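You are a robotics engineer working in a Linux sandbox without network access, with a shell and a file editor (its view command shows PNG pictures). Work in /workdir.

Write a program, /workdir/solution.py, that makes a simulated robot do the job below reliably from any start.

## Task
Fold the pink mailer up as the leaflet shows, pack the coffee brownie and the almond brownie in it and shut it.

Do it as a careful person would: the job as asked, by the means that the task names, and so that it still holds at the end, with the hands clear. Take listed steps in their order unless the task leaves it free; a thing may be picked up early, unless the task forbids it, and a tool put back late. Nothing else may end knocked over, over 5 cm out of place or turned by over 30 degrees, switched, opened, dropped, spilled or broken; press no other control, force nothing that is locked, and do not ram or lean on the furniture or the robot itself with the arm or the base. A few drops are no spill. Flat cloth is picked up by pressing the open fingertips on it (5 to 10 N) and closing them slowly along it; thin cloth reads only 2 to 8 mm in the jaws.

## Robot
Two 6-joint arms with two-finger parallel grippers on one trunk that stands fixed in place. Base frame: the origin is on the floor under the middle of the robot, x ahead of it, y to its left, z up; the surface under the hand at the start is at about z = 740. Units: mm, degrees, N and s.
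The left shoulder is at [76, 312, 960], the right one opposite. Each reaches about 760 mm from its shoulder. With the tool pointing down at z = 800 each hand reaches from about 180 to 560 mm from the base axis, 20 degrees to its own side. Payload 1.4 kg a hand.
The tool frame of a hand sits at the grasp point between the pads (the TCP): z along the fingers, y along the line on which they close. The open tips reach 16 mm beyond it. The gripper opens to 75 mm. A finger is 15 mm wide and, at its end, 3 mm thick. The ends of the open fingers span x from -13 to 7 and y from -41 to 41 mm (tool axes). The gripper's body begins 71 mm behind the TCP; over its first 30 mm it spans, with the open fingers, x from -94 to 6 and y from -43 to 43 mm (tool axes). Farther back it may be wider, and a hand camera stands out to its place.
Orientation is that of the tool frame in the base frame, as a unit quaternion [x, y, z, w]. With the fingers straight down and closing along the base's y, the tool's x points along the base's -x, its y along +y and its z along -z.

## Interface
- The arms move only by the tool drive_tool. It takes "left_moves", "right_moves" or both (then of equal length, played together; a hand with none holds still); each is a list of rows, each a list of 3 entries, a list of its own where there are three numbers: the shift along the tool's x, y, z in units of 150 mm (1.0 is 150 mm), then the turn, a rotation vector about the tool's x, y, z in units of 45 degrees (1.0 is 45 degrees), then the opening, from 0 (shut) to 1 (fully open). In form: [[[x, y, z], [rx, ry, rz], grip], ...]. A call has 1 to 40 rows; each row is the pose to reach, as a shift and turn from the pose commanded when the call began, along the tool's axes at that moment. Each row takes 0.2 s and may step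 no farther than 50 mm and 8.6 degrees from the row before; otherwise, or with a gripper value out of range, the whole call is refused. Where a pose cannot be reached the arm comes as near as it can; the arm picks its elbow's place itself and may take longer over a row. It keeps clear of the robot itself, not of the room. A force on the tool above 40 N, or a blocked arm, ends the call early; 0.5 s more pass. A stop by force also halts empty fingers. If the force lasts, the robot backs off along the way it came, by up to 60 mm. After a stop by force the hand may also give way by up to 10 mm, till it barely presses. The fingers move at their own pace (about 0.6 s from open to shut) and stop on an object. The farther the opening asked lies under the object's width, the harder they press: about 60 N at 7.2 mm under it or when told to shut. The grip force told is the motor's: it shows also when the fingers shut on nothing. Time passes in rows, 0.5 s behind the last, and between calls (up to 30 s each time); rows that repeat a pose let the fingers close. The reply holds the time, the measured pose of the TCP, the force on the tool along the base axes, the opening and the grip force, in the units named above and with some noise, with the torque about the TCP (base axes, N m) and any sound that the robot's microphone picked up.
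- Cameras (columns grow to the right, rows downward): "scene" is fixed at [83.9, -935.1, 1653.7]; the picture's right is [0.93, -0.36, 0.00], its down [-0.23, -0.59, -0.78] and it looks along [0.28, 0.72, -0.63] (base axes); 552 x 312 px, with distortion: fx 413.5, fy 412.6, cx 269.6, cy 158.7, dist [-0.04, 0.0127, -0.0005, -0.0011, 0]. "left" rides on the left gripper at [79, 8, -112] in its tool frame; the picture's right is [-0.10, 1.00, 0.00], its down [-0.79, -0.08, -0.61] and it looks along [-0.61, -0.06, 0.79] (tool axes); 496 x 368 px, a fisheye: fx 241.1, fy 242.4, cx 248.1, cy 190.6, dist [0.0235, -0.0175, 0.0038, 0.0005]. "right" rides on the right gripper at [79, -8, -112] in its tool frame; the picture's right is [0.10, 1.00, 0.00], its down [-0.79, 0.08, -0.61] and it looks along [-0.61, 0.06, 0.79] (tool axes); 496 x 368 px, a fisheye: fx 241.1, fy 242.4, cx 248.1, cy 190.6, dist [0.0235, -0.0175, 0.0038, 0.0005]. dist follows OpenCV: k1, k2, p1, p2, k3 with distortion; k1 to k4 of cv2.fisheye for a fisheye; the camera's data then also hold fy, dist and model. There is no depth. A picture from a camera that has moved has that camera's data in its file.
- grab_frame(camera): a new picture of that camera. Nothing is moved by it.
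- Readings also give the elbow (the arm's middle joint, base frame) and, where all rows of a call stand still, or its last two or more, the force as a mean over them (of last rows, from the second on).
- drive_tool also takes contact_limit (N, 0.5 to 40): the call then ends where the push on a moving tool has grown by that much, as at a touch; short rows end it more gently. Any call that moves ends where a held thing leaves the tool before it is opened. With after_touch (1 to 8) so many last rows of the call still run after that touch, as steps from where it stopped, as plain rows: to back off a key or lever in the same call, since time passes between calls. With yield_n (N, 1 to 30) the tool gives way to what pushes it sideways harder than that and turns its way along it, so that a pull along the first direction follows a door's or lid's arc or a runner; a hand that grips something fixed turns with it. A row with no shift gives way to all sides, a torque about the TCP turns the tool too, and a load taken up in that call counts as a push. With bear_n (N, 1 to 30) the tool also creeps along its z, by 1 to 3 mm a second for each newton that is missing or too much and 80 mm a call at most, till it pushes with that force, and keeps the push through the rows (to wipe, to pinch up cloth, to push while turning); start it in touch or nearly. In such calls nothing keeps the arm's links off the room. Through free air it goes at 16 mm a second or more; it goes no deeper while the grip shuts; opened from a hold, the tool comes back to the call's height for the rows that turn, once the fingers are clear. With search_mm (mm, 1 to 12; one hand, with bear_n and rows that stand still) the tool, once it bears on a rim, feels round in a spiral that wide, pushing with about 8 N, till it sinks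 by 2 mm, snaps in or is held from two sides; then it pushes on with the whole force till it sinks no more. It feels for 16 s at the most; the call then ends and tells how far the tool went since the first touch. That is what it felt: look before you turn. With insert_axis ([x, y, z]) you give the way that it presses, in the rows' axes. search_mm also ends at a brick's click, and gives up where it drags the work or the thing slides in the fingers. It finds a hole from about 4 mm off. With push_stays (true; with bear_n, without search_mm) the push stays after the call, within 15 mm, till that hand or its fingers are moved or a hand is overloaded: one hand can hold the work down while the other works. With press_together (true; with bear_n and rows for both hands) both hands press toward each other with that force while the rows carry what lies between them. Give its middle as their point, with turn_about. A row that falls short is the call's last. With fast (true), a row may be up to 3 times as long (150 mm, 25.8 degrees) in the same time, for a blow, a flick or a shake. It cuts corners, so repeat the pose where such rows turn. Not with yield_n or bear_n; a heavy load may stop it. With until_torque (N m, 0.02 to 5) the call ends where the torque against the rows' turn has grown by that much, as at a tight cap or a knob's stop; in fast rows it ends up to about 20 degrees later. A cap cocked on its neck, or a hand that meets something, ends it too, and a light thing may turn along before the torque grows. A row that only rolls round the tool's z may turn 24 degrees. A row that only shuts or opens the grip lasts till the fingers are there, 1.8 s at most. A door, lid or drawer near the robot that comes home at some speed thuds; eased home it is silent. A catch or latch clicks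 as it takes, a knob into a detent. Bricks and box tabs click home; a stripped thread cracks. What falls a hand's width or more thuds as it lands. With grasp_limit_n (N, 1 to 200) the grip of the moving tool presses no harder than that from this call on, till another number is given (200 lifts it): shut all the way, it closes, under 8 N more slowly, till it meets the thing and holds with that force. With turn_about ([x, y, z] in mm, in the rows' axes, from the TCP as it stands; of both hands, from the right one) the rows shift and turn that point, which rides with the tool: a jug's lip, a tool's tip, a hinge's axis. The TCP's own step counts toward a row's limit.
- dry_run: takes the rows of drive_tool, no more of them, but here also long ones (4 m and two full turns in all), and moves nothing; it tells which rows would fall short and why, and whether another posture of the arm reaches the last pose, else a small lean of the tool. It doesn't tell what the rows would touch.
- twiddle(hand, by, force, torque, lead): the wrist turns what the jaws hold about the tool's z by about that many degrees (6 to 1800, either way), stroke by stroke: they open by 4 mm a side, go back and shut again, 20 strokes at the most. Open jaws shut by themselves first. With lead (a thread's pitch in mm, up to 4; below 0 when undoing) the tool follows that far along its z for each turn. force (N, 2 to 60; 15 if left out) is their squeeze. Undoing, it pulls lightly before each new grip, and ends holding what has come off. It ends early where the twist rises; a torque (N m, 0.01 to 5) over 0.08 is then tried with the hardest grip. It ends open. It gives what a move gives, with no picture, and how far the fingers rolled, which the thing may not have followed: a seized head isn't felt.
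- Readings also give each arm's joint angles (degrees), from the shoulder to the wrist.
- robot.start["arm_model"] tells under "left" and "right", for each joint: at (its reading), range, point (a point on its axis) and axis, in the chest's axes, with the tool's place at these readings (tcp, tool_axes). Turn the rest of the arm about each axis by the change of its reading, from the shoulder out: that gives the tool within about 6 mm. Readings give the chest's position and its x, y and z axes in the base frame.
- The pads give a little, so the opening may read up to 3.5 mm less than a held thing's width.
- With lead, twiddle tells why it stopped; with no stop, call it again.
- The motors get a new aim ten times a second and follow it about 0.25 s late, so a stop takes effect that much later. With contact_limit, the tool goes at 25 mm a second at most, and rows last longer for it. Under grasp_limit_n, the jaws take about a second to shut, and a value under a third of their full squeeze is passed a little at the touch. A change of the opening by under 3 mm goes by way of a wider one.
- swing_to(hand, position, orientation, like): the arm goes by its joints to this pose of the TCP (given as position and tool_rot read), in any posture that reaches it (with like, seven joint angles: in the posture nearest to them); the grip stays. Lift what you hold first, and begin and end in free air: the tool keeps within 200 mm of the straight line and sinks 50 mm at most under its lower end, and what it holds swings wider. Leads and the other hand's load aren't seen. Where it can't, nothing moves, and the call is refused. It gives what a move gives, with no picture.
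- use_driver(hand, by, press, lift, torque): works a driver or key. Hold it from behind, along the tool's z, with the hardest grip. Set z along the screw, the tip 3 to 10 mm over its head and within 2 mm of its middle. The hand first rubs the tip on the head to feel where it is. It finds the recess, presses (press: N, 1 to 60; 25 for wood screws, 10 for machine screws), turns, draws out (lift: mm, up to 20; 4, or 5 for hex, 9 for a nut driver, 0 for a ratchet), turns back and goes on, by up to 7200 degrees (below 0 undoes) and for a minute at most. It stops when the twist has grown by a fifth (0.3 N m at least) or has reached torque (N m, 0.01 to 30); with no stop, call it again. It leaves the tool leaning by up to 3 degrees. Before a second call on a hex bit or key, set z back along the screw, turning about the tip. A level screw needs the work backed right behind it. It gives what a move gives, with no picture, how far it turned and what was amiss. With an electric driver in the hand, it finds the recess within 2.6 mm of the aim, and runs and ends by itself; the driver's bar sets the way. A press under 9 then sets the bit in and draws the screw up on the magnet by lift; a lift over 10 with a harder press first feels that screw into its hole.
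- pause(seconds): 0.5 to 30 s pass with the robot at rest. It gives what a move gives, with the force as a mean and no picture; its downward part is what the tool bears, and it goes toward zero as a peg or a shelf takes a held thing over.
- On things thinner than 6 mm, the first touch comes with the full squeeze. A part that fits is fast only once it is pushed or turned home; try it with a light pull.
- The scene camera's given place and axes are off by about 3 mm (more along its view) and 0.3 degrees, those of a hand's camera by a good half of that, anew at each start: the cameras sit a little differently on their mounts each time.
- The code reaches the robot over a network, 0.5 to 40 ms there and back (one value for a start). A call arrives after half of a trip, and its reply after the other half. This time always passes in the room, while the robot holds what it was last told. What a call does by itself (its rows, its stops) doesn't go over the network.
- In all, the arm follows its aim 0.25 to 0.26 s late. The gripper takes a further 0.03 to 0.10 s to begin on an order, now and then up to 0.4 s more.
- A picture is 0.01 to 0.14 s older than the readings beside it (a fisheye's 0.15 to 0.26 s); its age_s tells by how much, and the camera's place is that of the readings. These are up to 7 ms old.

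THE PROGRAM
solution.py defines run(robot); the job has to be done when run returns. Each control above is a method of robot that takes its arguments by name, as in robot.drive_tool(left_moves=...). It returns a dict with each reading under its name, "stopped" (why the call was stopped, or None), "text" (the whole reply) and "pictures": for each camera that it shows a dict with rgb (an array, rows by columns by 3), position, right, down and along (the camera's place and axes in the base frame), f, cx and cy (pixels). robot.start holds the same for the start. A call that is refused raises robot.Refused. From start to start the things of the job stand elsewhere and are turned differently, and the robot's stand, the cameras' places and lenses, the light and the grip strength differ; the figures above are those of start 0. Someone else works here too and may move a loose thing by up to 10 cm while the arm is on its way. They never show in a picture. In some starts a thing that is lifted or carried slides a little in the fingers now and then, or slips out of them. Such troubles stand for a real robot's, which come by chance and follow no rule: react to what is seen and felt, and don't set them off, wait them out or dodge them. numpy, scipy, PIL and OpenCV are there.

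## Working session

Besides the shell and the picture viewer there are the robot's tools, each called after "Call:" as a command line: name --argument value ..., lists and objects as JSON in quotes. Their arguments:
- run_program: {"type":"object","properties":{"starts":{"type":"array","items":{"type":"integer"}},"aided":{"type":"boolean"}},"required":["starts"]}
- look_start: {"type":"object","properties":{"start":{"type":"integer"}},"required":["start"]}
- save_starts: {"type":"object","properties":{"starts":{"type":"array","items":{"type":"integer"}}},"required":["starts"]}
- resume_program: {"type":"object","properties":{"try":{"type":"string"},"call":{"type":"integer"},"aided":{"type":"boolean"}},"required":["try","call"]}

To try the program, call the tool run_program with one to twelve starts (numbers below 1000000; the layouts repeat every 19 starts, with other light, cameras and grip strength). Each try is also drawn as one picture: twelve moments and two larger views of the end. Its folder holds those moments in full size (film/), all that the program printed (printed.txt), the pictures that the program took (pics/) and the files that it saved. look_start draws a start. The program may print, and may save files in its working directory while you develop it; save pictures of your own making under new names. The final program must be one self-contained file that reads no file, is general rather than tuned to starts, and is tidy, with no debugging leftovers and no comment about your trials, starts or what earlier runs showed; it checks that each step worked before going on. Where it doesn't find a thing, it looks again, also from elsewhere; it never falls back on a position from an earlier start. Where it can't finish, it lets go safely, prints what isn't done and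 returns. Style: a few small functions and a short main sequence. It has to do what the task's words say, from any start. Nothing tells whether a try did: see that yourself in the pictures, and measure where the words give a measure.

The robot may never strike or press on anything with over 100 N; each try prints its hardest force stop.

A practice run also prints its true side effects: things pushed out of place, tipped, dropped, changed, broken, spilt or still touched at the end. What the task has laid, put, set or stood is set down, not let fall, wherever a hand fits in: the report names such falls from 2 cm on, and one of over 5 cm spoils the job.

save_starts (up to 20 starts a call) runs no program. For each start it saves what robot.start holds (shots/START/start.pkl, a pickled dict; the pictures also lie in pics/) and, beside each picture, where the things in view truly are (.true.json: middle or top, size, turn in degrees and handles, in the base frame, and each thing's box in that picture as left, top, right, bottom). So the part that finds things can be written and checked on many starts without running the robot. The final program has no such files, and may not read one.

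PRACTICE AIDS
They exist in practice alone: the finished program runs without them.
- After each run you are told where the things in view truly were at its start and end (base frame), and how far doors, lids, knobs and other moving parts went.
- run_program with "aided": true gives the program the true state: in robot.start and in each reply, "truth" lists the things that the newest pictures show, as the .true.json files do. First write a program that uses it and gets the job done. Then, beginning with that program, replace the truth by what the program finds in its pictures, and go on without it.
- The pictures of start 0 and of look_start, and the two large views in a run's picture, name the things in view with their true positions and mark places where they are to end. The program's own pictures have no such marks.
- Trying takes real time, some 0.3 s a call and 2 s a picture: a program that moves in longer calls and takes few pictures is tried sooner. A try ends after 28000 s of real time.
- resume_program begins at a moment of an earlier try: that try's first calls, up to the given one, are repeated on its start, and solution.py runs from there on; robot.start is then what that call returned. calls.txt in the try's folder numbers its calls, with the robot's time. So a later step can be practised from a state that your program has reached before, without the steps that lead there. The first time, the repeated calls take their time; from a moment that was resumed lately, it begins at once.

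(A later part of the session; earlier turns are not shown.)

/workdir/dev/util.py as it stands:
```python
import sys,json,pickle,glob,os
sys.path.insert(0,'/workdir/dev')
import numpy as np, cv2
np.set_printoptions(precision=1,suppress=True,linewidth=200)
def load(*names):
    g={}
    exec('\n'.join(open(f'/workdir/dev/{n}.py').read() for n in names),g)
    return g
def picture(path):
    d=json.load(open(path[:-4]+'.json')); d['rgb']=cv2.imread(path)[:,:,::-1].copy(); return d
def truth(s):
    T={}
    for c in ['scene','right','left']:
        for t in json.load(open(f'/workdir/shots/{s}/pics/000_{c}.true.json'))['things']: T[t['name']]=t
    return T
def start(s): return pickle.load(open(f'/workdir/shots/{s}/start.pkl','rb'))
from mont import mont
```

```bash
cd /workdir; sed -n 60,100p dev/p1_math.py; sed -n 1,16p dev/p2_arm.py; cat dev/sim.py dev/loc.py dev/dry.py dev/geo.py dev/mont.py dev/pics.py dev/log.sh
```

```text
    return pose(-T[:3, :3].T @ T[:3, 3], T[:3, :3].T)


def apply(T, p):
    return np.asarray(p, float) @ T[:3, :3].T + T[:3, 3]


def hinge(point, vector):
    R = turn(vector)
    return pose(np.asarray(point, float) - R @ np.asarray(point, float), R)


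def apart(A, B):
    """The shift and the turn that lead from pose A to pose B."""
    return np.r_[B[:3, 3] - A[:3, 3], turn_of(B[:3, :3] @ A[:3, :3].T)]


def between(A, B, share):
    d = share * apart(A, B)
    return pose(A[:3, 3] + d[:3], turn(d[3:]) @ A[:3, :3])


def facing(along, camera):
    """The tool's orientation with the fingers along one direction and the camera's side towards another."""
    z = unit(along)
    x = unit(np.asarray(camera, float) - z * np.dot(camera, z))
    return np.column_stack([x, np.cross(z, x), z])


def slopes(function, x, step=0.01):
    """A function's value and its derivatives."""
    value = function(x)
    return value, np.array([(function(x + step * e) - value) / step for e in np.eye(len(x))]).T


# ---------------------------------------------------------------- arms

SHOULDER, UPPER, FORE, CRANK, WRIST = 20.0, 264.0, 252.25, 13.772, 73.8
WRIST_IN_TOOL = np.array([-44.0, 0.0, -166.55])
TIP = np.array([0.0, 0.0, 16.0])
LOW = np.array([-148, -88, 2, -88, 2, -118]) + 3.0
HIGH = np.array([173, 118, 175, 88, 178, 118]) - 3.0
FRICTION = np.array([0.25, 0.95, 0.75, 0.55, 0.55, 0.55])
STIFFNESS = np.array([80, 80, 80, 10, 10, 10]) * 1000 * np.pi / 180
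ERROR_SPREAD = np.r_[[2.5] * 6, 15, 15, 5, 0.7, 0.7, 0.7, 1.2, 1.2, 1.2, 0.2, 0.2, 0.2, 0.3, 0.3, 0.3, [0.15] * 6]
HAND = np.array([(-44, 0, -135, 32), (-44, 0, -108, 32), (80, 0, -118, 19), (45, 0, -121, 9), (15, 0, -121, 9)]
                + [(x, y, -83, 17) for x in (-84, -60, -36, -10) for y in (-36, -12, 12, 36)], float)
FINGER = np.array([(1.5, 1, 14.5, 1.8), (-6, 1, 14.5, 1.8), (1, 2, 4, 2.5), (-15, 2, 4, 2.5), (0, 3.5, -9, 4), (-13, 3.5, -9, 4),
                   (-26, 3.5, -9, 4), (-3, 6.5, -24, 7), (-20, 6.5, -24, 7), (-36, 6.5, -24, 7), (-6, 11, -42, 11),
                   (-27, 11, -42, 11), (-48, 11, -42, 11), (-8, 17, -60, 13), (-34, 17, -60, 13), (-60, 15, -58, 13), (-86, 12, -62, 12)])
FLIP = np.diag([-1.0, 1.0, -1.0])
"""My own small physics model of the arms and the card, from measured values. Offers the robot's calls."""
import os,sys,pickle,copy
os.environ['MUJOCO_GL']='disable'
sys.path.insert(0,'/workdir/dev')
import mujoco
from util import *
K=load('p1_math','p2_arm','p3_cam','p4_model'); globals().update({k:K[k] for k in 'Arm pose inv apply turn turn_of PANELS folded X Y Z Rotation SHOULDER UPPER FORE CRANK WRIST WRIST_IN_TOOL FRICTION LOW HIGH sin cos unit heading nudge'.split()})
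KP=np.array([80,80,80,10,10,10.]); KD=np.array([5,5,5,1.5,1.5,1.5])
NAME={'floor':'pink mailer','front':'front wall','back':'back wall','lid':'lid','tuck':'tuck flap'}
for s,w in((1,'right'),(-1,'left')):
    for k,n in{'front ear':'front ear','back ear':'back ear','wing':'lid wing','outer':'outer wall','rim':'wall top','inner':'inner wall'}.items(): NAME[k,s]=w+' '+n
def tag(n): return n if isinstance(n,str) else ('R' if n[1]>0 else 'L')+n[0].replace(' ','_')
CREASE=dict(front=4.5,back=4.5,lid=4.1,tuck=3.9,wing=2.65,outer=2.9,rim=2.9,inner=1.5); CREASE['front ear']=CREASE['back ear']=1.44
HINGES=[n for n in PANELS if n!='floor']
def f(v,k=1e-3): return ' '.join(f'{x*k:.6g}' for x in np.ravel(v))
def quat(R): return f(np.roll(Rotation.from_matrix(R).as_quat(),1),1)
def xml(mu,mucard):
    meshes=[]
    def mesh(name,V): meshes.append(f'<mesh name="{name}" vertex="{f(V)}"/>'); return f'type="mesh" mesh="{name}"'
    def panel(n,origin):
        parent,point,axis,outline=PANELS[n]; o=np.array(outline,float); p=np.r_[point,0] if parent else np.zeros(3)
        if n[0]=='inner': o=o[abs(o[:,0])<231]; o[:,0]=np.clip(o[:,0],-229.3,229.3)
        if 'ear' in n[0]: o[:,1]=np.sign(o[:,1])*np.maximum(abs(o[:,1]),65.3)
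        lo,hi=o.min(0),o.max(0)
        if n in('floor','front','back','lid') or n[0] in('outer','rim'): g=f'type="box" pos="{f(np.r_[(lo+hi)/2,0]-p)}" size="{f(np.r_[(hi-lo)/2,1.5])}"'
        else: g=mesh(tag(n),[np.r_[q,z]-p for q in o for z in(-1.5,1.5)])
        more=''
        def block(name,a,b,extra=''): a,b=np.array(a,float),np.array(b,float); return f'<geom name="{name}" class="card" type="box" pos="{f(np.r_[(a+b)/2,0]-p)}" size="{f(np.r_[abs(b-a)/2,1.5])}" {extra}/>'
        if n=='floor':
            g=f'type="box" size="{f([90,61.5,1.5])}"'
            more=''.join(block(f'floor{k}{i}',(k*u0,v0),(k*u1,v1)) for k in(1,-1) for i,(u0,u1,v0,v1) in enumerate([(95.2,98.3,-61.5,61.5),(90,95.2,-61.5,-46),(90,95.2,-20,20),(90,95.2,46,61.5)]))
        if n[0]=='inner': more=''.join(block(f'{tag(n)}tab{k}',(n[1]*222,k*22),(n[1]*232.2,k*43)) for k in(1,-1))
        j=f'<joint name="{tag(n)}" axis="{f(axis,1)}" stiffness="{0.72*CREASE[n if isinstance(n,str) else n[0]]*180/np.pi/1000}" frictionloss="{0.72*CREASE[n if isinstance(n,str) else n[0]]*9/1000}" solreffriction="0.004 1" solimpfriction="0.999 0.9999 0.001" damping="0.004" armature="2e-5" range="-178 178" limited="true"/>' if parent else '<joint type="free" name="floor"/>'
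        return f'<body name="{tag(n)}" pos="{f(p-origin)}">{j}<geom name="{tag(n)}" class="card" {g}/>'+more+''.join(panel(c,p) for c in PANELS if PANELS[c][0]==n)+'</body>'
    def ring(z,s):
        lo=np.interp(-z,[-16,0,20,38,71],[-8,-18,-35,-53,-90]); t=np.interp(-z,[-16,0,20,40,60,71],[3,5,11.5,21,32,32])
        return [(x,s*y,z) for x in(4,lo) for y in(0,t)]
    def arm(a,s):
        J=lambda i,ax: f'<joint name="{a}{i}" axis="{ax}" damping="{KD[i]}" armature="{0.04 if i<3 else 0.005}" frictionloss="{np.radians(FRICTION[i])*KP[i]}" solreffriction="0.004 1" solimpfriction="0.999 0.9999 0.001"/>'
        fingers=''.join(f'<body name="{a}f{k}" gravcomp="1"><joint name="{a}f{k}" type="slide" axis="0 {k} 0" armature="0.6" damping="120" range="0 0.0375" limited="true"/>'+''.join(f'<geom name="{a}_finger{"+" if k>0 else "-"}{i}" class="hand" mass="0.02" {mesh(f"{a}f{k}{i}",ring(z0,k)+ring(z1,k))}/>' for i,(z0,z1) in enumerate([(16,0),(0,-20),(-20,-38),(-38,-71)]))+'</body>' for k in(1,-1))
        Rt=np.diag([-1.,1,-1]); e=FORE*np.array([-sin(CRANK),0,cos(CRANK)])
        return f'''<body name="{a}0" pos="{f([60,-300*s,960])}" gravcomp="1">{J(0,f"0 0 {s}")}<geom class="ghost" size="0.03" mass="0.5"/>
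<body pos="{f([SHOULDER,0,0])}" gravcomp="1">{J(1,"0 1 0")}<geom name="{a}_upper" class="hand" type="capsule" size="0.034" fromto="0 0 0.02 0 0 {UPPER/1000}" mass="1.2"/>
<body pos="{f([0,0,UPPER])}" gravcomp="1">{J(2,"0 1 0")}<geom name="{a}_fore" class="hand" type="capsule" size="0.03" fromto="-0.06 0 0 {f(e)}" mass="1"/>
<body pos="{f(e)}" gravcomp="1">{J(3,"0 1 0")}<geom name="{a}_wrist" class="hand" type="capsule" size="0.034" fromto="{f([0,0,WRIST])} {f([-70,0,WRIST])}" mass="0.4"/>
<body pos="{f([0,0,WRIST])}" quat="{quat(turn(Y*180)@turn(X*90*s))}" gravcomp="1">{J(4,f"{-s} 0 0")}<geom class="ghost" size="0.03" mass="0.3"/>
<body gravcomp="1">{J(5,f"0 0 {-s}")}<geom class="ghost" size="0.03" mass="0.1"/>
<body name="{a}tool" pos="{f(-Rt@WRIST_IN_TOOL)}" quat="{quat(Rt)}" gravcomp="1">
<geom name="{a}_body" class="hand" type="box" pos="-0.044 0 -0.086" size="0.05 0.043 0.015" mass="0.3"/>
<geom name="{a}_motor" class="hand" type="cylinder" pos="-0.044 0 -0.135" size="0.031 0.035" mass="0.3"/>
<geom name="{a}_cam" class="hand" type="box" pos="0.08 0 -0.118" size="0.016 0.018 0.016" mass="0.03"/>
<geom name="{a}_bracket" class="hand" type="box" pos="0.03 0 -0.121" size="0.04 0.01 0.006" mass="0.01"/>{fingers}</body></body></body></body></body></body></body>'''
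    world=panel('floor',np.zeros(3))+arm('l',-1)+arm('r',1)+''.join(f'<body name="b{i}" pos="0.4 {y} 0.75"><joint type="free" name="b{i}"/><geom name="brownie{i}" class="card" type="box" size="0.0525 0.02 0.01" mass="0.08" friction="0.5"/></body>' for i,y in enumerate((.6,-.6)))
    act=''.join(f'<position joint="{a}{i}" kp="{KP[i]}"/>' for a in'lr' for i in range(6))+''.join(f'<position joint="{a}f1" kp="33000" forcerange="-120 120" forcelimited="true"/>' for a in'lr')
    eq=''.join(f'<joint joint1="{a}f1" joint2="{a}f-1" solref="0.004 1" solimp="0.99 0.999 0.001"/>' for a in'lr')
    ex=''
    return f'''<mujoco><compiler angle="degree"/><option timestep="0.002" integrator="implicitfast" cone="elliptic" impratio="5" iterations="40" tolerance="1e-7" noslip_iterations="2"/>
<default><geom solref="0.004 1" solimp="0.99 0.999 0.0005"/>
<default class="card"><geom density="165" friction="{mucard}" contype="1" conaffinity="15"/></default>
<default class="hand"><geom friction="{mu}" contype="2" conaffinity="9"/></default><default class="ghost"><geom contype="0" conaffinity="0" group="3"/></default></default>
<asset>{"".join(meshes)}</asset><worldbody><geom name="table" type="plane" size="2 2 1" pos="0 0 0.74" friction="0.35" contype="8" conaffinity="3"/>
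<geom name="trunk" type="box" pos="0.01 0 0.82" size="0.15 0.445 0.035" contype="8" conaffinity="3"/>{world}</worldbody><contact>{ex}</contact><equality>{eq}</equality><actuator>{act}</actuator></mujoco>'''.replace('name="l_','contype="4" conaffinity="11" name="l_')
BASE=start(17)
class Sim:
    class Refused(Exception): pass
    def __init__(s,box=(410,0,-90),angles={},seed=0,noise=0.0,mu=0.7,mucard=0.4,stiff=1.0):
        s.args=dict(seed=seed,noise=noise,mu=mu,mucard=mucard,stiff=stiff); s.m=m=mujoco.MjModel.from_xml_string(xml(mu,mucard)); s.d=d=mujoco.MjData(m); r=np.random.default_rng(seed)
        adr=lambda n: m.joint(n).qposadr[0]
        s.h=np.array([adr(tag(n)) for n in HINGES]); s.j={a:np.array([adr(f'{a[0]}{i}') for i in range(6)]) for a in('left','right')}; s.g={a:adr(a[0]+'f1') for a in s.j}
        for n in HINGES: m.joint(tag(n)).stiffness[0]*=stiff
        s.off={a:r.normal(0,0.13*noise,6) for a in s.j}
        for a in s.j:
            for i in range(6): m.joint(f'{a[0]}{i}').frictionloss[0]*=1+0.2*noise*r.uniform(-1,1)
        st={k:v for k,v in BASE.items() if k!='pictures'}; st['chest position']=[0,0,960]; st['chest axes']=np.eye(3).tolist()
        s.kin={a:Arm(st,a) for a in s.j}; s.target={a:s.kin[a].angles.copy() for a in s.j}; s.command={a:s.kin[a].reading for a in s.j}; s.grip={a:1. for a in s.j}; s.jaw={a:1. for a in s.j}; s.limit={a:60 for a in s.j}
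        for a in s.j: d.qpos[s.j[a]]=np.radians(s.target[a]+s.off[a]); d.qpos[s.g[a]]=d.qpos[adr(a[0]+'f-1')]=0.0375
        s.locked={1:False,-1:False}; s.set(box,angles); s.film=[]; s.touch={}; s.start=dict(st); s.run(0.3); s.start.update(s.reply()); s.start['truth']=s.truth()
    def set(s,box=None,angles=None):
        if box is not None: s.d.qpos[:7]=[box[0]/1e3,box[1]/1e3,.7415,cos(box[2]/2),0,0,sin(box[2]/2)]
        if angles is not None:
            a=np.array([angles.get(n,angles.get(n[0],0)) for n in HINGES],float); s.d.qpos[s.h]=np.radians(a); s.m.qpos_spring[s.h]=np.radians(np.maximum(0,a-8.5+8*np.cos(np.radians(a))*[n=='back' for n in HINGES])*(a>5))
            for n in('front','back'):
                if angles.get(n,0)>48: s.m.qpos_spring[s.h[HINGES.index(n)]]=np.radians(65+2*(n=='back'))
            for k in(1,-1):
                if all(angles.get((n,k),angles.get(n,0))>75 for n in('outer','rim','inner')): s.lock(k)
        s.d.qvel[:]=0; mujoco.mj_forward(s.m,s.d)
    def lock(s,k):
        s.locked[k]=True
        for n in('outer','rim','inner'): j=s.m.joint(tag((n,k))); j.stiffness[0]=5; s.m.qpos_spring[j.qposadr[0]]=np.radians(dict(outer=90,rim=80,inner=100)[n]); j.damping[0]=0.03
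    def angles(s): return dict(zip(HINGES,np.degrees(s.d.qpos[s.h])))
    def box(s): return pose(s.d.qpos[:3]*1e3,s.d.xmat[s.m.body('floor').id].reshape(3,3))
    def save(s): return pickle.dumps(dict(args=s.args,qpos=s.d.qpos,spring=s.m.qpos_spring,time=s.d.time,**{k:getattr(s,k) for k in'target command grip jaw limit locked'.split()}))
    @staticmethod
    def load(b,**args):
        c=pickle.loads(b); s=Sim(**{**c.pop('args'),**args}); s.d.qpos[:]=c.pop('qpos'); s.m.qpos_spring[:]=c.pop('spring'); s.d.time=c.pop('time'); s.d.qvel[:]=0; vars(s).update(c)
        for k in(1,-1):
            if s.locked[k]: s.lock(k)
        mujoco.mj_forward(s.m,s.d); s.start.update(s.reply()); return s
    def contacts(s):
        out={}; F=np.zeros(6); total={'l':np.zeros(3),'r':np.zeros(3)}; B=inv(s.box())
        for i,c in enumerate(s.d.contact):
            a,b=s.m.geom(c.geom1).name,s.m.geom(c.geom2).name; mujoco.mj_contactForce(s.m,s.d,i,F); w=c.frame.reshape(3,3).T@F[:3]
            for n,k in((a,-1),(b,1)):
                if n[1]=='_': total[n[0]]+=k*w
            a,b=[('floor' if x.startswith('floor') else x) for x in(a,b)]
            if F[0]>0.01 and('table' not in(a,b) or '_' in(a[1],b[1])):
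                key=tuple(sorted((a,b),key=lambda n:(n[1]!='_',n))); e=out.setdefault(key,[0,np.zeros(3)]); e[0]+=F[0]; e[1]+=F[0]*apply(B,c.pos*1e3)
        return {k:(v[0],v[1]/v[0]) for k,v in out.items()},total
    def said(s,least=0.15): return ' '.join(f"{a}>{b}:{F:.1f}@{p[0]:.0f},{p[1]:.0f},{p[2]:.0f}" for(a,b),(F,p) in s.contacts()[0].items() if F>least)
    def run(s,seconds,goal=None,watch=None):
        n=int(round(seconds/0.02)); first=dict(s.target); m,d=s.m,s.d; free=np.array([not(h[0] in('outer','rim','inner') and s.locked[h[1]]) for h in HINGES])
        for i in range(1,n+1):
            for k,a in enumerate(s.j):
                if goal and a in goal: s.target[a]=first[a]+(goal[a]-first[a])*i/n
                d.ctrl[6*k:6*k+6]=np.radians(s.target[a]+s.off[a]); s.jaw[a]+=np.clip(s.grip[a]-s.jaw[a],-.033,.033); d.ctrl[12+k]=s.jaw[a]*0.0375-(0.002 if s.jaw[a]<=0 else 0); m.actuator_forcerange[12+k]=[-2*s.limit[a],120]
            mujoco.mj_step(m,d,10)
            t=np.degrees(d.qpos[s.h]); r=np.degrees(m.qpos_spring[s.h]); r2=np.maximum(r,np.where(t>27,.575*(t-27),t-27)); r2=np.minimum(r2,np.where(t>-27,t+27,.575*(t+27))); m.qpos_spring[s.h[free]]=np.radians(r2[free])
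            if i%5==0:
                A=s.angles()
                for k in(1,-1):
                    if not s.locked[k] and A['outer',k]>60:
                        p=apply(folded(('inner',k),A),[k*230.4,0,0])
                        if abs(p[0]*k-91.7)<2.2 and A['rim',k]>78: s.lock(k); free=np.array([not(h[0] in('outer','rim','inner') and s.locked[h[1]]) for h in HINGES]); s.sound='click'
                C,total=s.contacts()
                for key,(F,p) in C.items(): s.touch[key]=max(s.touch.get(key,0),F)
                if watch and max(np.linalg.norm(total[a[0]]) for a in watch)>40: return 'stopped: the force on the tool passed its limit at 40 N'
    def reply(s,stopped=None):
        r=dict(t=round(s.d.time,1),stopped=stopped,text='heard: click, click' if getattr(s,'sound',None) else ''); s.sound=None; total=s.contacts()[1]
        for k,a in enumerate(s.j):
            T=s.kin[a].forward(np.degrees(s.d.qpos[s.j[a]])-s.off[a]); r[a+'_position']=T[:3,3].tolist(); r[a+'_tool_rot']=Rotation.from_matrix(T[:3,:3]).as_quat().tolist()
< truncated lines 182-207 >
...        b=s.d.body(f'b{i}'); out.append(dict(name=n,centre=(b.xpos*1e3).tolist(),yaw=heading(b.xmat.reshape(3,3)[:,0]),tilt=np.degrees(np.arccos(min(1,b.xmat[8])))))
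        return out
    def grab_frame(s,camera): r=s.reply(); r['truth']=s.truth(); r['pictures']={camera:dict(rgb=np.zeros((2,2,3),np.uint8),f=1,cx=0,cy=0,right=X,down=Y,along=Z,position=[0,0,0])}; return r
    def snap(s,label=''): s.film.append((label,s.d.qpos.copy()))
    def render(s,qpos=None,eye=(500,-420,380),at=(0,0,45),size=(330,250),span=430,frame=None):
        d=mujoco.MjData(s.m); d.qpos[:]=s.d.qpos if qpos is None else qpos; mujoco.mj_kinematics(s.m,d)
        B=frame if frame is not None else pose(d.qpos[:3]*1e3,turn(Z*heading(d.xmat[s.m.body('floor').id].reshape(3,3)[:,0]))); e,a=apply(B,eye),apply(B,at); z=unit(a-e); x=unit(np.cross(z,Z)); y=np.cross(z,x); w,h=size
        u,v=np.meshgrid(np.arange(w)-w/2,np.arange(h)-h/2); V=z*(np.linalg.norm(a-e)*w/span)+u[...,None]*x+v[...,None]*y; V=(V/np.linalg.norm(V,axis=2,keepdims=True)).reshape(-1,3)
        g=np.zeros(len(V),np.int32); D=np.zeros(len(V)); N=np.zeros(len(V)*3); groups=s.m.geom_group.copy()
        for i in range(s.m.ngeom):
            if s.m.geom(i).name.endswith(('trunk','upper','fore')): s.m.geom_group[i]=3
        mujoco.mj_multiRay(s.m,d,e/1e3,V.ravel(),np.array([1,1,1,0,0,0],np.uint8),1,-1,g,D,N,len(V),10); s.m.geom_group[:]=groups
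        def colour(n): return (215,225,230) if n=='table' else (120,190,120) if n[:2]=='l_' else (220,150,100) if n[:2]=='r_' else (90,200,240) if 'ear' in n or 'wing' in n else (80,110,150) if 'brownie' in n else (230,150,230) if 'inner' in n or 'tuck' in n else (170,150,250)
        C=np.array([colour(s.m.geom(i).name+'  ') if s.m.geom(i).name!='table' else (215,225,230) for i in range(s.m.ngeom)]+[(255,255,255)],float)
        im=(C[g]*(0.6+0.4*abs(N.reshape(-1,3)@unit(B[:3,:3]@[.45,-.25,.85])))[:,None]).reshape(h,w,3); g=g.reshape(h,w); im[1:][g[1:]!=g[:-1]]*=.55; im[:,1:][g[:,1:]!=g[:,:-1]]*=.55
        return im.astype(np.uint8)
    def sheet(s,frames=None,cols=4,out='/workdir/v/m.png',**view):
        ims=[]
        for label,q in frames or s.film: im=s.render(q,**view); cv2.putText(im,label[:40],(3,13),0,0.45,(0,0,0),1); ims.append(im)
        mont(ims,1,cols,out)
"""helpers to run solution pieces on my own model"""
import sys,glob,time; sys.path.insert(0,'/workdir/dev')
from sim import *
def program():
    G={}; exec(compile(''.join(open(f).read() for f in sorted(glob.glob('/workdir/dev/p[0-9]*_*.py')))+open('/workdir/dev/harness.py').read(),'prog','exec'),G); G['STEP']=False; return G
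def setup(sim,G=None,quiet=False,park=True):
    G=G or program(); G['log']=(lambda *a:None) if quiet else print; hands=G['begin'](sim); hands.box=pose(np.r_[sim.box()[:2,3],741.5],turn(Z*heading(sim.box()[:3,0])))
    def report(hands,tag,cam=None):
        sim.snap(tag)
        if quiet: return
        hands.robot.note(dict(truth=sim.truth())); B=inv(hands.box)
        print(f'{tag}:',short(sim.angles()),*[f'| {a.name[0]} off{(B[:3,:3]@(apply(a.place,a.point)-apply(a.aim,a.point))).round().astype(int)} g{a.gap:.0f}' for a in hands.both if a.place[2,3]<860 and a.push[2]>-17],'||',' '.join(w for w in sim.said().split() if not(w[1]=='_' and '>floor' in w)))
    G['report']=report; G['checkpoint']=lambda *a: None
    if park: hands.place(*[G['Path'](a).jaws(0).swing(G['spot']([330,380,170])) for a in hands.both],within=9)
    return G,hands
import multiprocessing as mp
def short(A,least=3):
    return ' '.join(f'{tag(n).replace("_ear","E").replace("front","F").replace("back","B")}={A[n]:.0f}' for n in HINGES if abs(A[n])>least)
def limits(G,hands,sim):
    """watches commanded rows for joint limits, the trunk and the other arm"""
    worst=sim.worst=dict(limit=99,told=999,trunk=999); row=G['Arm'].row
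    def watched(a,q,*r):
        T=row(a,q,*r); a.told=a.inverse(T); a.k=getattr(a,'k',0)+1
        worst['limit']=min(worst['limit'],(q-LOW).min(),(HIGH-q).min(),q[2]-21)
        if a.k%3==0:
            A=a.balls(a.told,a.grip*75)[7:]; worst['trunk']=min(worst['trunk'],(np.linalg.norm(np.maximum(0,abs(A[:,:3]-[10,0,820])-[150,445,35]),axis=1)-A[:,3]).min())
        a.trail=getattr(a,'trail',[])+[(a.told,a.grip)]
        return T
    G['Arm'].row=watched; play=G['Hands'].play
    def played(h,*p,**o):
        for a in h.both: a.trail=[(getattr(a,'told',a.q),a.grip)]
        r=play(h,*p,**o); n=max(len(a.trail) for a in h.both)
        for i in list(range(1,n,2))+[n-1]: worst['told']=min(worst['told'],G['clearance'](*[a.balls(a.trail[min(i,len(a.trail)-1)][0],a.trail[min(i,len(a.trail)-1)][1]*75) for a in h.both]))
        if not r: sim.stops=getattr(sim,'stops',0)+1
        return r
    G['Hands'].play=played
MU=[0.7,0.45]
def world(seed,box,angles,noise=1.0,code='',quiet=True):
    r=np.random.default_rng(seed+1000); k=noise if seed else 0
    A={n:(lambda a:a+(r.normal(0,1.5)*k if 5<abs(a)<88 else 0))(angles.get(n,angles.get(n[0],0))) for n in HINGES}
    sim=Sim(np.array(box)+k*r.normal(0,[5,5,1.5]),A,seed,k,mu=MU[0]+0.15*k*r.uniform(-1,1),mucard=MU[1]+0.25*MU[1]*k*r.uniform(-1,1),stiff=1+0.1*k*r.uniform(-1,1))
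    G=program(); exec(code,G); G,hands=setup(sim,G,quiet); limits(G,hands,sim)
    def locate(h,guess=None):
        h.box=pose(np.r_[sim.box()[:2,3]+k*r.normal(0,1.2,2),741.5],turn(Z*(heading(sim.box()[:3,0])+k*r.normal(0,.4))))
        h.angles={n:a+k*r.normal(0,1.5) for n,a in sim.angles().items()}
    G['locate']=locate; locate(hands); sim.touch={}; sim.t0=sim.d.time; sim.b0=sim.box(); G['sim']=sim
    return sim,G,hands
def summary(sim,hide=()):
    T={}
    for(a,b),F in sim.touch.items():
        if a[1]=='_' and F>1: k=a.rstrip('+-0123')+'>'+b; T[k]=max(T.get(k,0),F)
    D=inv(sim.b0)@sim.box()
    return f"{short(sim.angles())} | moved {D[0,3]:.0f},{D[1,3]:.0f},{heading(D[:3,0]):.0f} {'LOCK'*sum(sim.locked.values())} {'STOP'*getattr(sim,'stops',0)} t{sim.d.time-sim.t0:.0f} "+' '.join(f'{k}{v:.0f}' for k,v in sim.worst.items() if v<dict(limit=1,told=25,trunk=35)[k])+' | '+' '.join(f'{k}:{F:.0f}' for k,F in T.items() if k not in hide)
def _one(a):
    seed,box,angles,noise,code,hide=a; sim,G,hands=world(seed,box,angles,noise,code)
    try: G['step'](hands)
    except G['NotDone'] as e: return f'{seed}: NOTDONE {e} '+summary(sim,hide)
    return f'{seed}: '+getattr(sim,'note','')+summary(sim,hide)
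def trials(code,box,angles,seeds=range(6),noise=1.0,hide=()):
    with mp.Pool(2) as p:
        for line in p.imap(_one,[(s,box,angles,noise,code,hide) for s in seeds]): print(line[:260])
def show(code,box,angles,seed=0,noise=1.0,**view):
    sim,G,hands=world(seed,box,angles,noise,code,quiet=False); G['STEP']=True
    try: G['step'](hands)
    except G['NotDone'] as e: print('NOTDONE',e)
    print(summary(sim)); sim.sheet(**view); return sim
def trace(sim,every=2,least=0.3,skip=()):
    """prints contacts as they change"""
    run=sim.run; st=dict(n=0,last=None)
    def traced(seconds,*a,**k):
        r=run(seconds,*a,**k); st['n']+=1; C={k:v for k,v in sim.contacts()[0].items() if v[0]>least and not any(k[0].startswith(x) for x in skip)}; keys=frozenset((a.rstrip('0123'),b) for a,b in C)
        if keys!=st['last'] or(keys and st['n']%every==0): print(f'  t{sim.d.time-sim.t0:.1f}',short(sim.angles()),'|',' '.join(f"{a}>{b}:{F:.1f}@{p[0]:.0f},{p[1]:.0f},{p[2]:.0f}" for(a,b),(F,p) in C.items()))
        st['last']=keys; return r
    sim.run=traced
#!/usr/bin/env python3
"""Runs the built solution.py on an ideal arm (no physics, no pictures); reports limits and clearances per call."""
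import sys,os; sys.path.insert(0,'/workdir/dev')
from util import *
def make(G,st):
    class Fake:
        start=st
        class Refused(Exception): pass
    H=G['Hands']
    def play(self,*paths,**o):
        n=max(len(p.rows) for p in paths); worst=dict(arms=999,told=999,table=999,trunk=999,limit=99); at={}
        for p in paths: p.wait(n-len(p.rows))
        for i in range(n):
            for p in paths:
                p.arm.told=p.arm.inverse(p.arm.row(*p.rows[i])); p.arm.angles=p.arm.q; p.arm.gap=p.arm.grip*75; p.arm.reading=p.arm.forward(p.arm.q)
            B=[a.balls(a.q,a.grip*75) for a in self.both]; A=np.vstack([b[7:] for b in B])
            v=dict(arms=G['clearance'](*B),told=G['clearance'](*[a.balls(getattr(a,'told',a.q),a.grip*75) for a in self.both]),table=(A[:,2]-A[:,3]-740)[A[:,3]>3].min(),
                   trunk=(np.linalg.norm(np.maximum(0,abs(A[:,:3]-[10,0,820])-[150,445,35]),axis=1)-A[:,3]).min(),
                   limit=min(min((p.arm.q-G['LOW']).min(),(G['HIGH']-p.arm.q).min(),p.arm.q[2]-21) for p in paths))
            for k in v:
                if v[k]<worst[k]:
                    worst[k]=v[k]; at[k]=i
                    if k=='told':
                        a,b=[a.balls(getattr(a,'told',a.q),a.grip*75) for a in self.both]; D=np.linalg.norm(a[:,None,:3]-b[None,:,:3],axis=2)-a[:,None,3]-b[None,:,3]
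                        nm=lambda j:'upper' if j<7 else 'fore' if j<15 else 'wrist' if j<18 else 'motor' if j<20 else 'cam' if j<23 else 'body' if j<39 else 'finger'
                        at[k]=(i,'/'.join(map(nm,np.unravel_index(D.argmin(),D.shape))))
        self.robot.t+=n*.2+.5
        bad={k:(round(float(worst[k])),at[k]) for k,l in dict(arms=15,told=12,table=2,trunk=15,limit=.01).items() if worst[k]<l}
        if bad:
            f=sys._getframe(1)
            while f.f_code.co_name in('place','play','<lambda>'): f=f.f_back
            print('  !',f.f_code.co_name,SRC[f.f_lineno-1].strip()[:70],bad,'of',n,*[p.arm.q.round() for p in paths if 'limit' in bad])
        if G.get('SNAP'): G['SNAP'](self)
        return True
    H.play=play; H.place=lambda self,*p,**k: play(self,*p); H.look=lambda self,n: None
    G['log']=lambda *a: None; G['report']=lambda *a,**k: None; G['checkpoint']=lambda *a: None; G['sight']=lambda *a: True
    Fake.pause=lambda s,**k: dict(text='')
    return Fake()
SRC=open('/workdir/solution.py').read().split('\n')
if __name__=='__main__':
    G={}; exec(compile('\n'.join(SRC),'solution.py','exec'),G); s=int(sys.argv[1]); st=start(s); st['truth']=list(truth(s).values())
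    G['DRY']=True; hands=G['begin'](make(G,st)); G['experiment'](hands); print('dry ok, time',round(hands.robot.t))
"""design helpers: hand surface points against the card's panels"""
import sys,pickle; sys.path.insert(0,'/workdir/dev')
from util import *
G=load('p1_math','p2_arm','p3_cam','p4_model'); globals().update(G)
def thick(z): return np.interp(-z,[-16,0,20,40,60],[3,5,11.5,21,32])
def hand_points(gap):
    P=[];N=[]
    for z in np.arange(16,-61,-4.):
        lo=np.interp(-z,[-16,38,53],[-8,-60,-100])
        for x in np.linspace(4,lo,max(3,int((4-lo)/6))):
            for s in(1,-1):
                for y in(0,thick(z)): P.append((x,s*(gap/2+y),z)); N.append('finger')
    for x in np.linspace(-94,6,15):
        for y in np.linspace(-43,43,13):
            for z in(-71,-81,-91,-101):
                P.append((x,y,z)); N.append('body')
    for a in range(0,360,30):
        for z in range(-100,-200,-15): P.append((-44+30*cos(a),30*sin(a),z)); N.append('motor')
    for x in(64,80,96):
        for y in(-18,0,18):
            for z in(-102,-118,-134): P.append((x,y,z)); N.append('cam')
    for x in range(4,64,8): P.append((x,0,-121)); N.append('cam')
    return np.array(P,float),np.array(N)
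def panel_dist(name,angles,P):
    q=apply(inv(folded(name,angles)),P); o=np.array(PANELS[name][3],float); a=o; b=np.roll(o,-1,0); e=b-a
    d=q[:,None,:2]-a; t=np.clip((d*e).sum(2)/((e*e).sum(1)+1e-9),0,1); dd=np.linalg.norm(d-t[...,None]*e,axis=2).min(1)
    cross=((a[:,1]>q[:,None,1])!=(b[:,1]>q[:,None,1]))&(q[:,None,0]<a[:,0]+(q[:,None,1]-a[:,1])*e[:,0]/(e[:,1]+1e-12))
    return np.hypot(np.where(cross.sum(1)%2,0,dd),q[:,2])-1.5
def near(T,gap,angles,skip=(),limit=10):
    """T in the box frame"""
    P,N=hand_points(gap); P=apply(T,P); out={}
    for n in PANELS:
        if n in skip: continue
        d=panel_dist(n,angles,P)
        if d.min()<limit: out[n if isinstance(n,str) else n[0]+('R' if n[1]>0 else 'L')]=f'{N[d.argmin()]}{d.min():.0f}'
    m=(N!='finger')|(hand_points(gap)[0][:,2]<-5)
    if P[m,2].min()<limit: out['table']=f'{N[m][P[m,2].argmin()]}{P[m,2].min()+1.5:.0f}'
    return out
ST=start(17); L,R=Arm(ST,'left'),Arm(ST,'right')
def box_at(x,y,yaw): return pose([x,y,741.5],turn(Z*(yaw-90)))
def tool(p,along,camera,tip=TIP):
    Rm=facing(along,camera); return pose(np.asarray(p,float)-Rm@np.asarray(tip,float),Rm)
def trunk(arm,T,gap=0):
    A=arm.balls(arm.joints_for(T),gap)[7:]; return (np.linalg.norm(np.maximum(0,abs(A[:,:3]-[10,0,820])-[150,445,35]),axis=1)-A[:,3]).min()
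def aimed(lean,yaw,cam=-Y):
    """hand's top leans towards +u by lean, then the whole hand is yawed about z"""
    Rm=turn(Z*yaw); return Rm@np.array([-sin(lean),0,-cos(lean)]),Rm@np.asarray(cam,float)
def mir(T): return np.diag([-1.,1,1,1])@T@np.diag([1.,-1,1,1])
def lean(u,v): return unit([-np.tan(np.radians(u)),-np.tan(np.radians(v)),-1])
def both(box,TL,TR,gl=0,gr=0): return clearance(L.balls(L.joints_for(box@TL),gl),R.balls(R.joints_for(box@TR),gr))
def key(T,tip=TIP): return T@pose(-np.asarray(tip,float))
CORNER=np.array([4.,0,16])
#!/usr/bin/env python3
"""mont.py out scale cols files..."""
import sys,cv2,numpy as np,os
def mont(files,scale=1,cols=2,out='/workdir/v/m.png',crop=None):
    ims=[]
    for f in files:
        im=cv2.imread(f) if isinstance(f,str) else f
        if crop: im=im[crop[1]:crop[3],crop[0]:crop[2]]
        im=cv2.resize(im,None,fx=scale,fy=scale,interpolation=cv2.INTER_CUBIC if scale>1 else cv2.INTER_AREA)
        if isinstance(f,str): cv2.putText(im,os.path.basename(f)[:-4],(3,14),0,0.5,(0,255,255),1)
        ims.append(im)
    h=max(i.shape[0] for i in ims); w=max(i.shape[1] for i in ims)
    rows=(len(ims)+cols-1)//cols
    M=np.zeros((rows*h,cols*w,3),np.uint8)
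    for k,i in enumerate(ims): M[k//cols*h:k//cols*h+i.shape[0],k%cols*w:k%cols*w+i.shape[1]]=i
    cv2.imwrite(out,M)
if __name__=='__main__':
    mont(sys.argv[3:],float(sys.argv[1]),int(sys.argv[2]))
#!/usr/bin/env python3
"""pics.py run scale cols n1 n2 ... [crop=l,t,r,b]: montage of the program's pictures by call number"""
import sys; sys.path.insert(0,'/workdir/dev')
from util import *
S=pickle.load(open(glob.glob(f'/workdir/runs/{sys.argv[1]}*/shots.pkl')[0],'rb')); crop=None; ims=[]
for a in sys.argv[4:]:
    if a.startswith('crop='): crop=list(map(int,a[5:].split(',')))
for a in sys.argv[4:]:
    if a.isdigit():
        s=min(S,key=lambda s:abs(s['n']-int(a))); im=s['pic']['rgb'][:,:,::-1].copy()
        if crop and s['cam']=='scene': im=im[crop[1]:crop[3],crop[0]:crop[2]].copy()
        cv2.putText(im,str(s['n']),(3,12),0,0.4,(0,255,255),1); ims.append(im)
mont(ims,float(sys.argv[2]),int(sys.argv[3]))
#!/bin/bash
grep -v "^ *\(File\|~\|\^\|try:\|if not ok\|Traceback\)" $(/workdir/dev/last.sh)/log.txt | cut -c1-${1:-230}
```

```bash
cd /workdir; cat /tmp/r1.py; python3 /tmp/r1.py; ls v | head; ls runs | tail -5
```

```text
import sys; sys.path.insert(0,'/workdir/dev')
from util import *
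G=load('p1_math','p2_arm','p3_cam','p4_model'); Camera=G['Camera']
ims=[]
for s in range(19):
    cam=Camera(start(s)['pictures']['scene']); k=3.5
    x=np.arange(900,100,-k); y=np.arange(650,-600,-k); P=np.stack([*np.meshgrid(x,y,indexing='ij'),np.full((len(x),len(y)),741.)],-1)
    im=cam.sample(cam.rgb,cam.project(P))[:,:,::-1].copy()
    for gx in range(200,900,100): r=int((900-gx)/k); im[r,::4]=(255,0,0); cv2.putText(im,str(gx),(0,r),0,0.3,(255,0,0),1)
    im[::4,int(650/k)]=(255,0,0); cv2.putText(im,str(s),(30,14),0,0.5,(0,0,255),2); ims.append(im)
mont(ims,1,5)
0_left.png
0_right.png
0_scene.png
a.png
all_scene.png
b.png
leaf.png
m.png
m2.png
tex.png
041_start17
042_start17
043_start17
044_start17
045_start17
```

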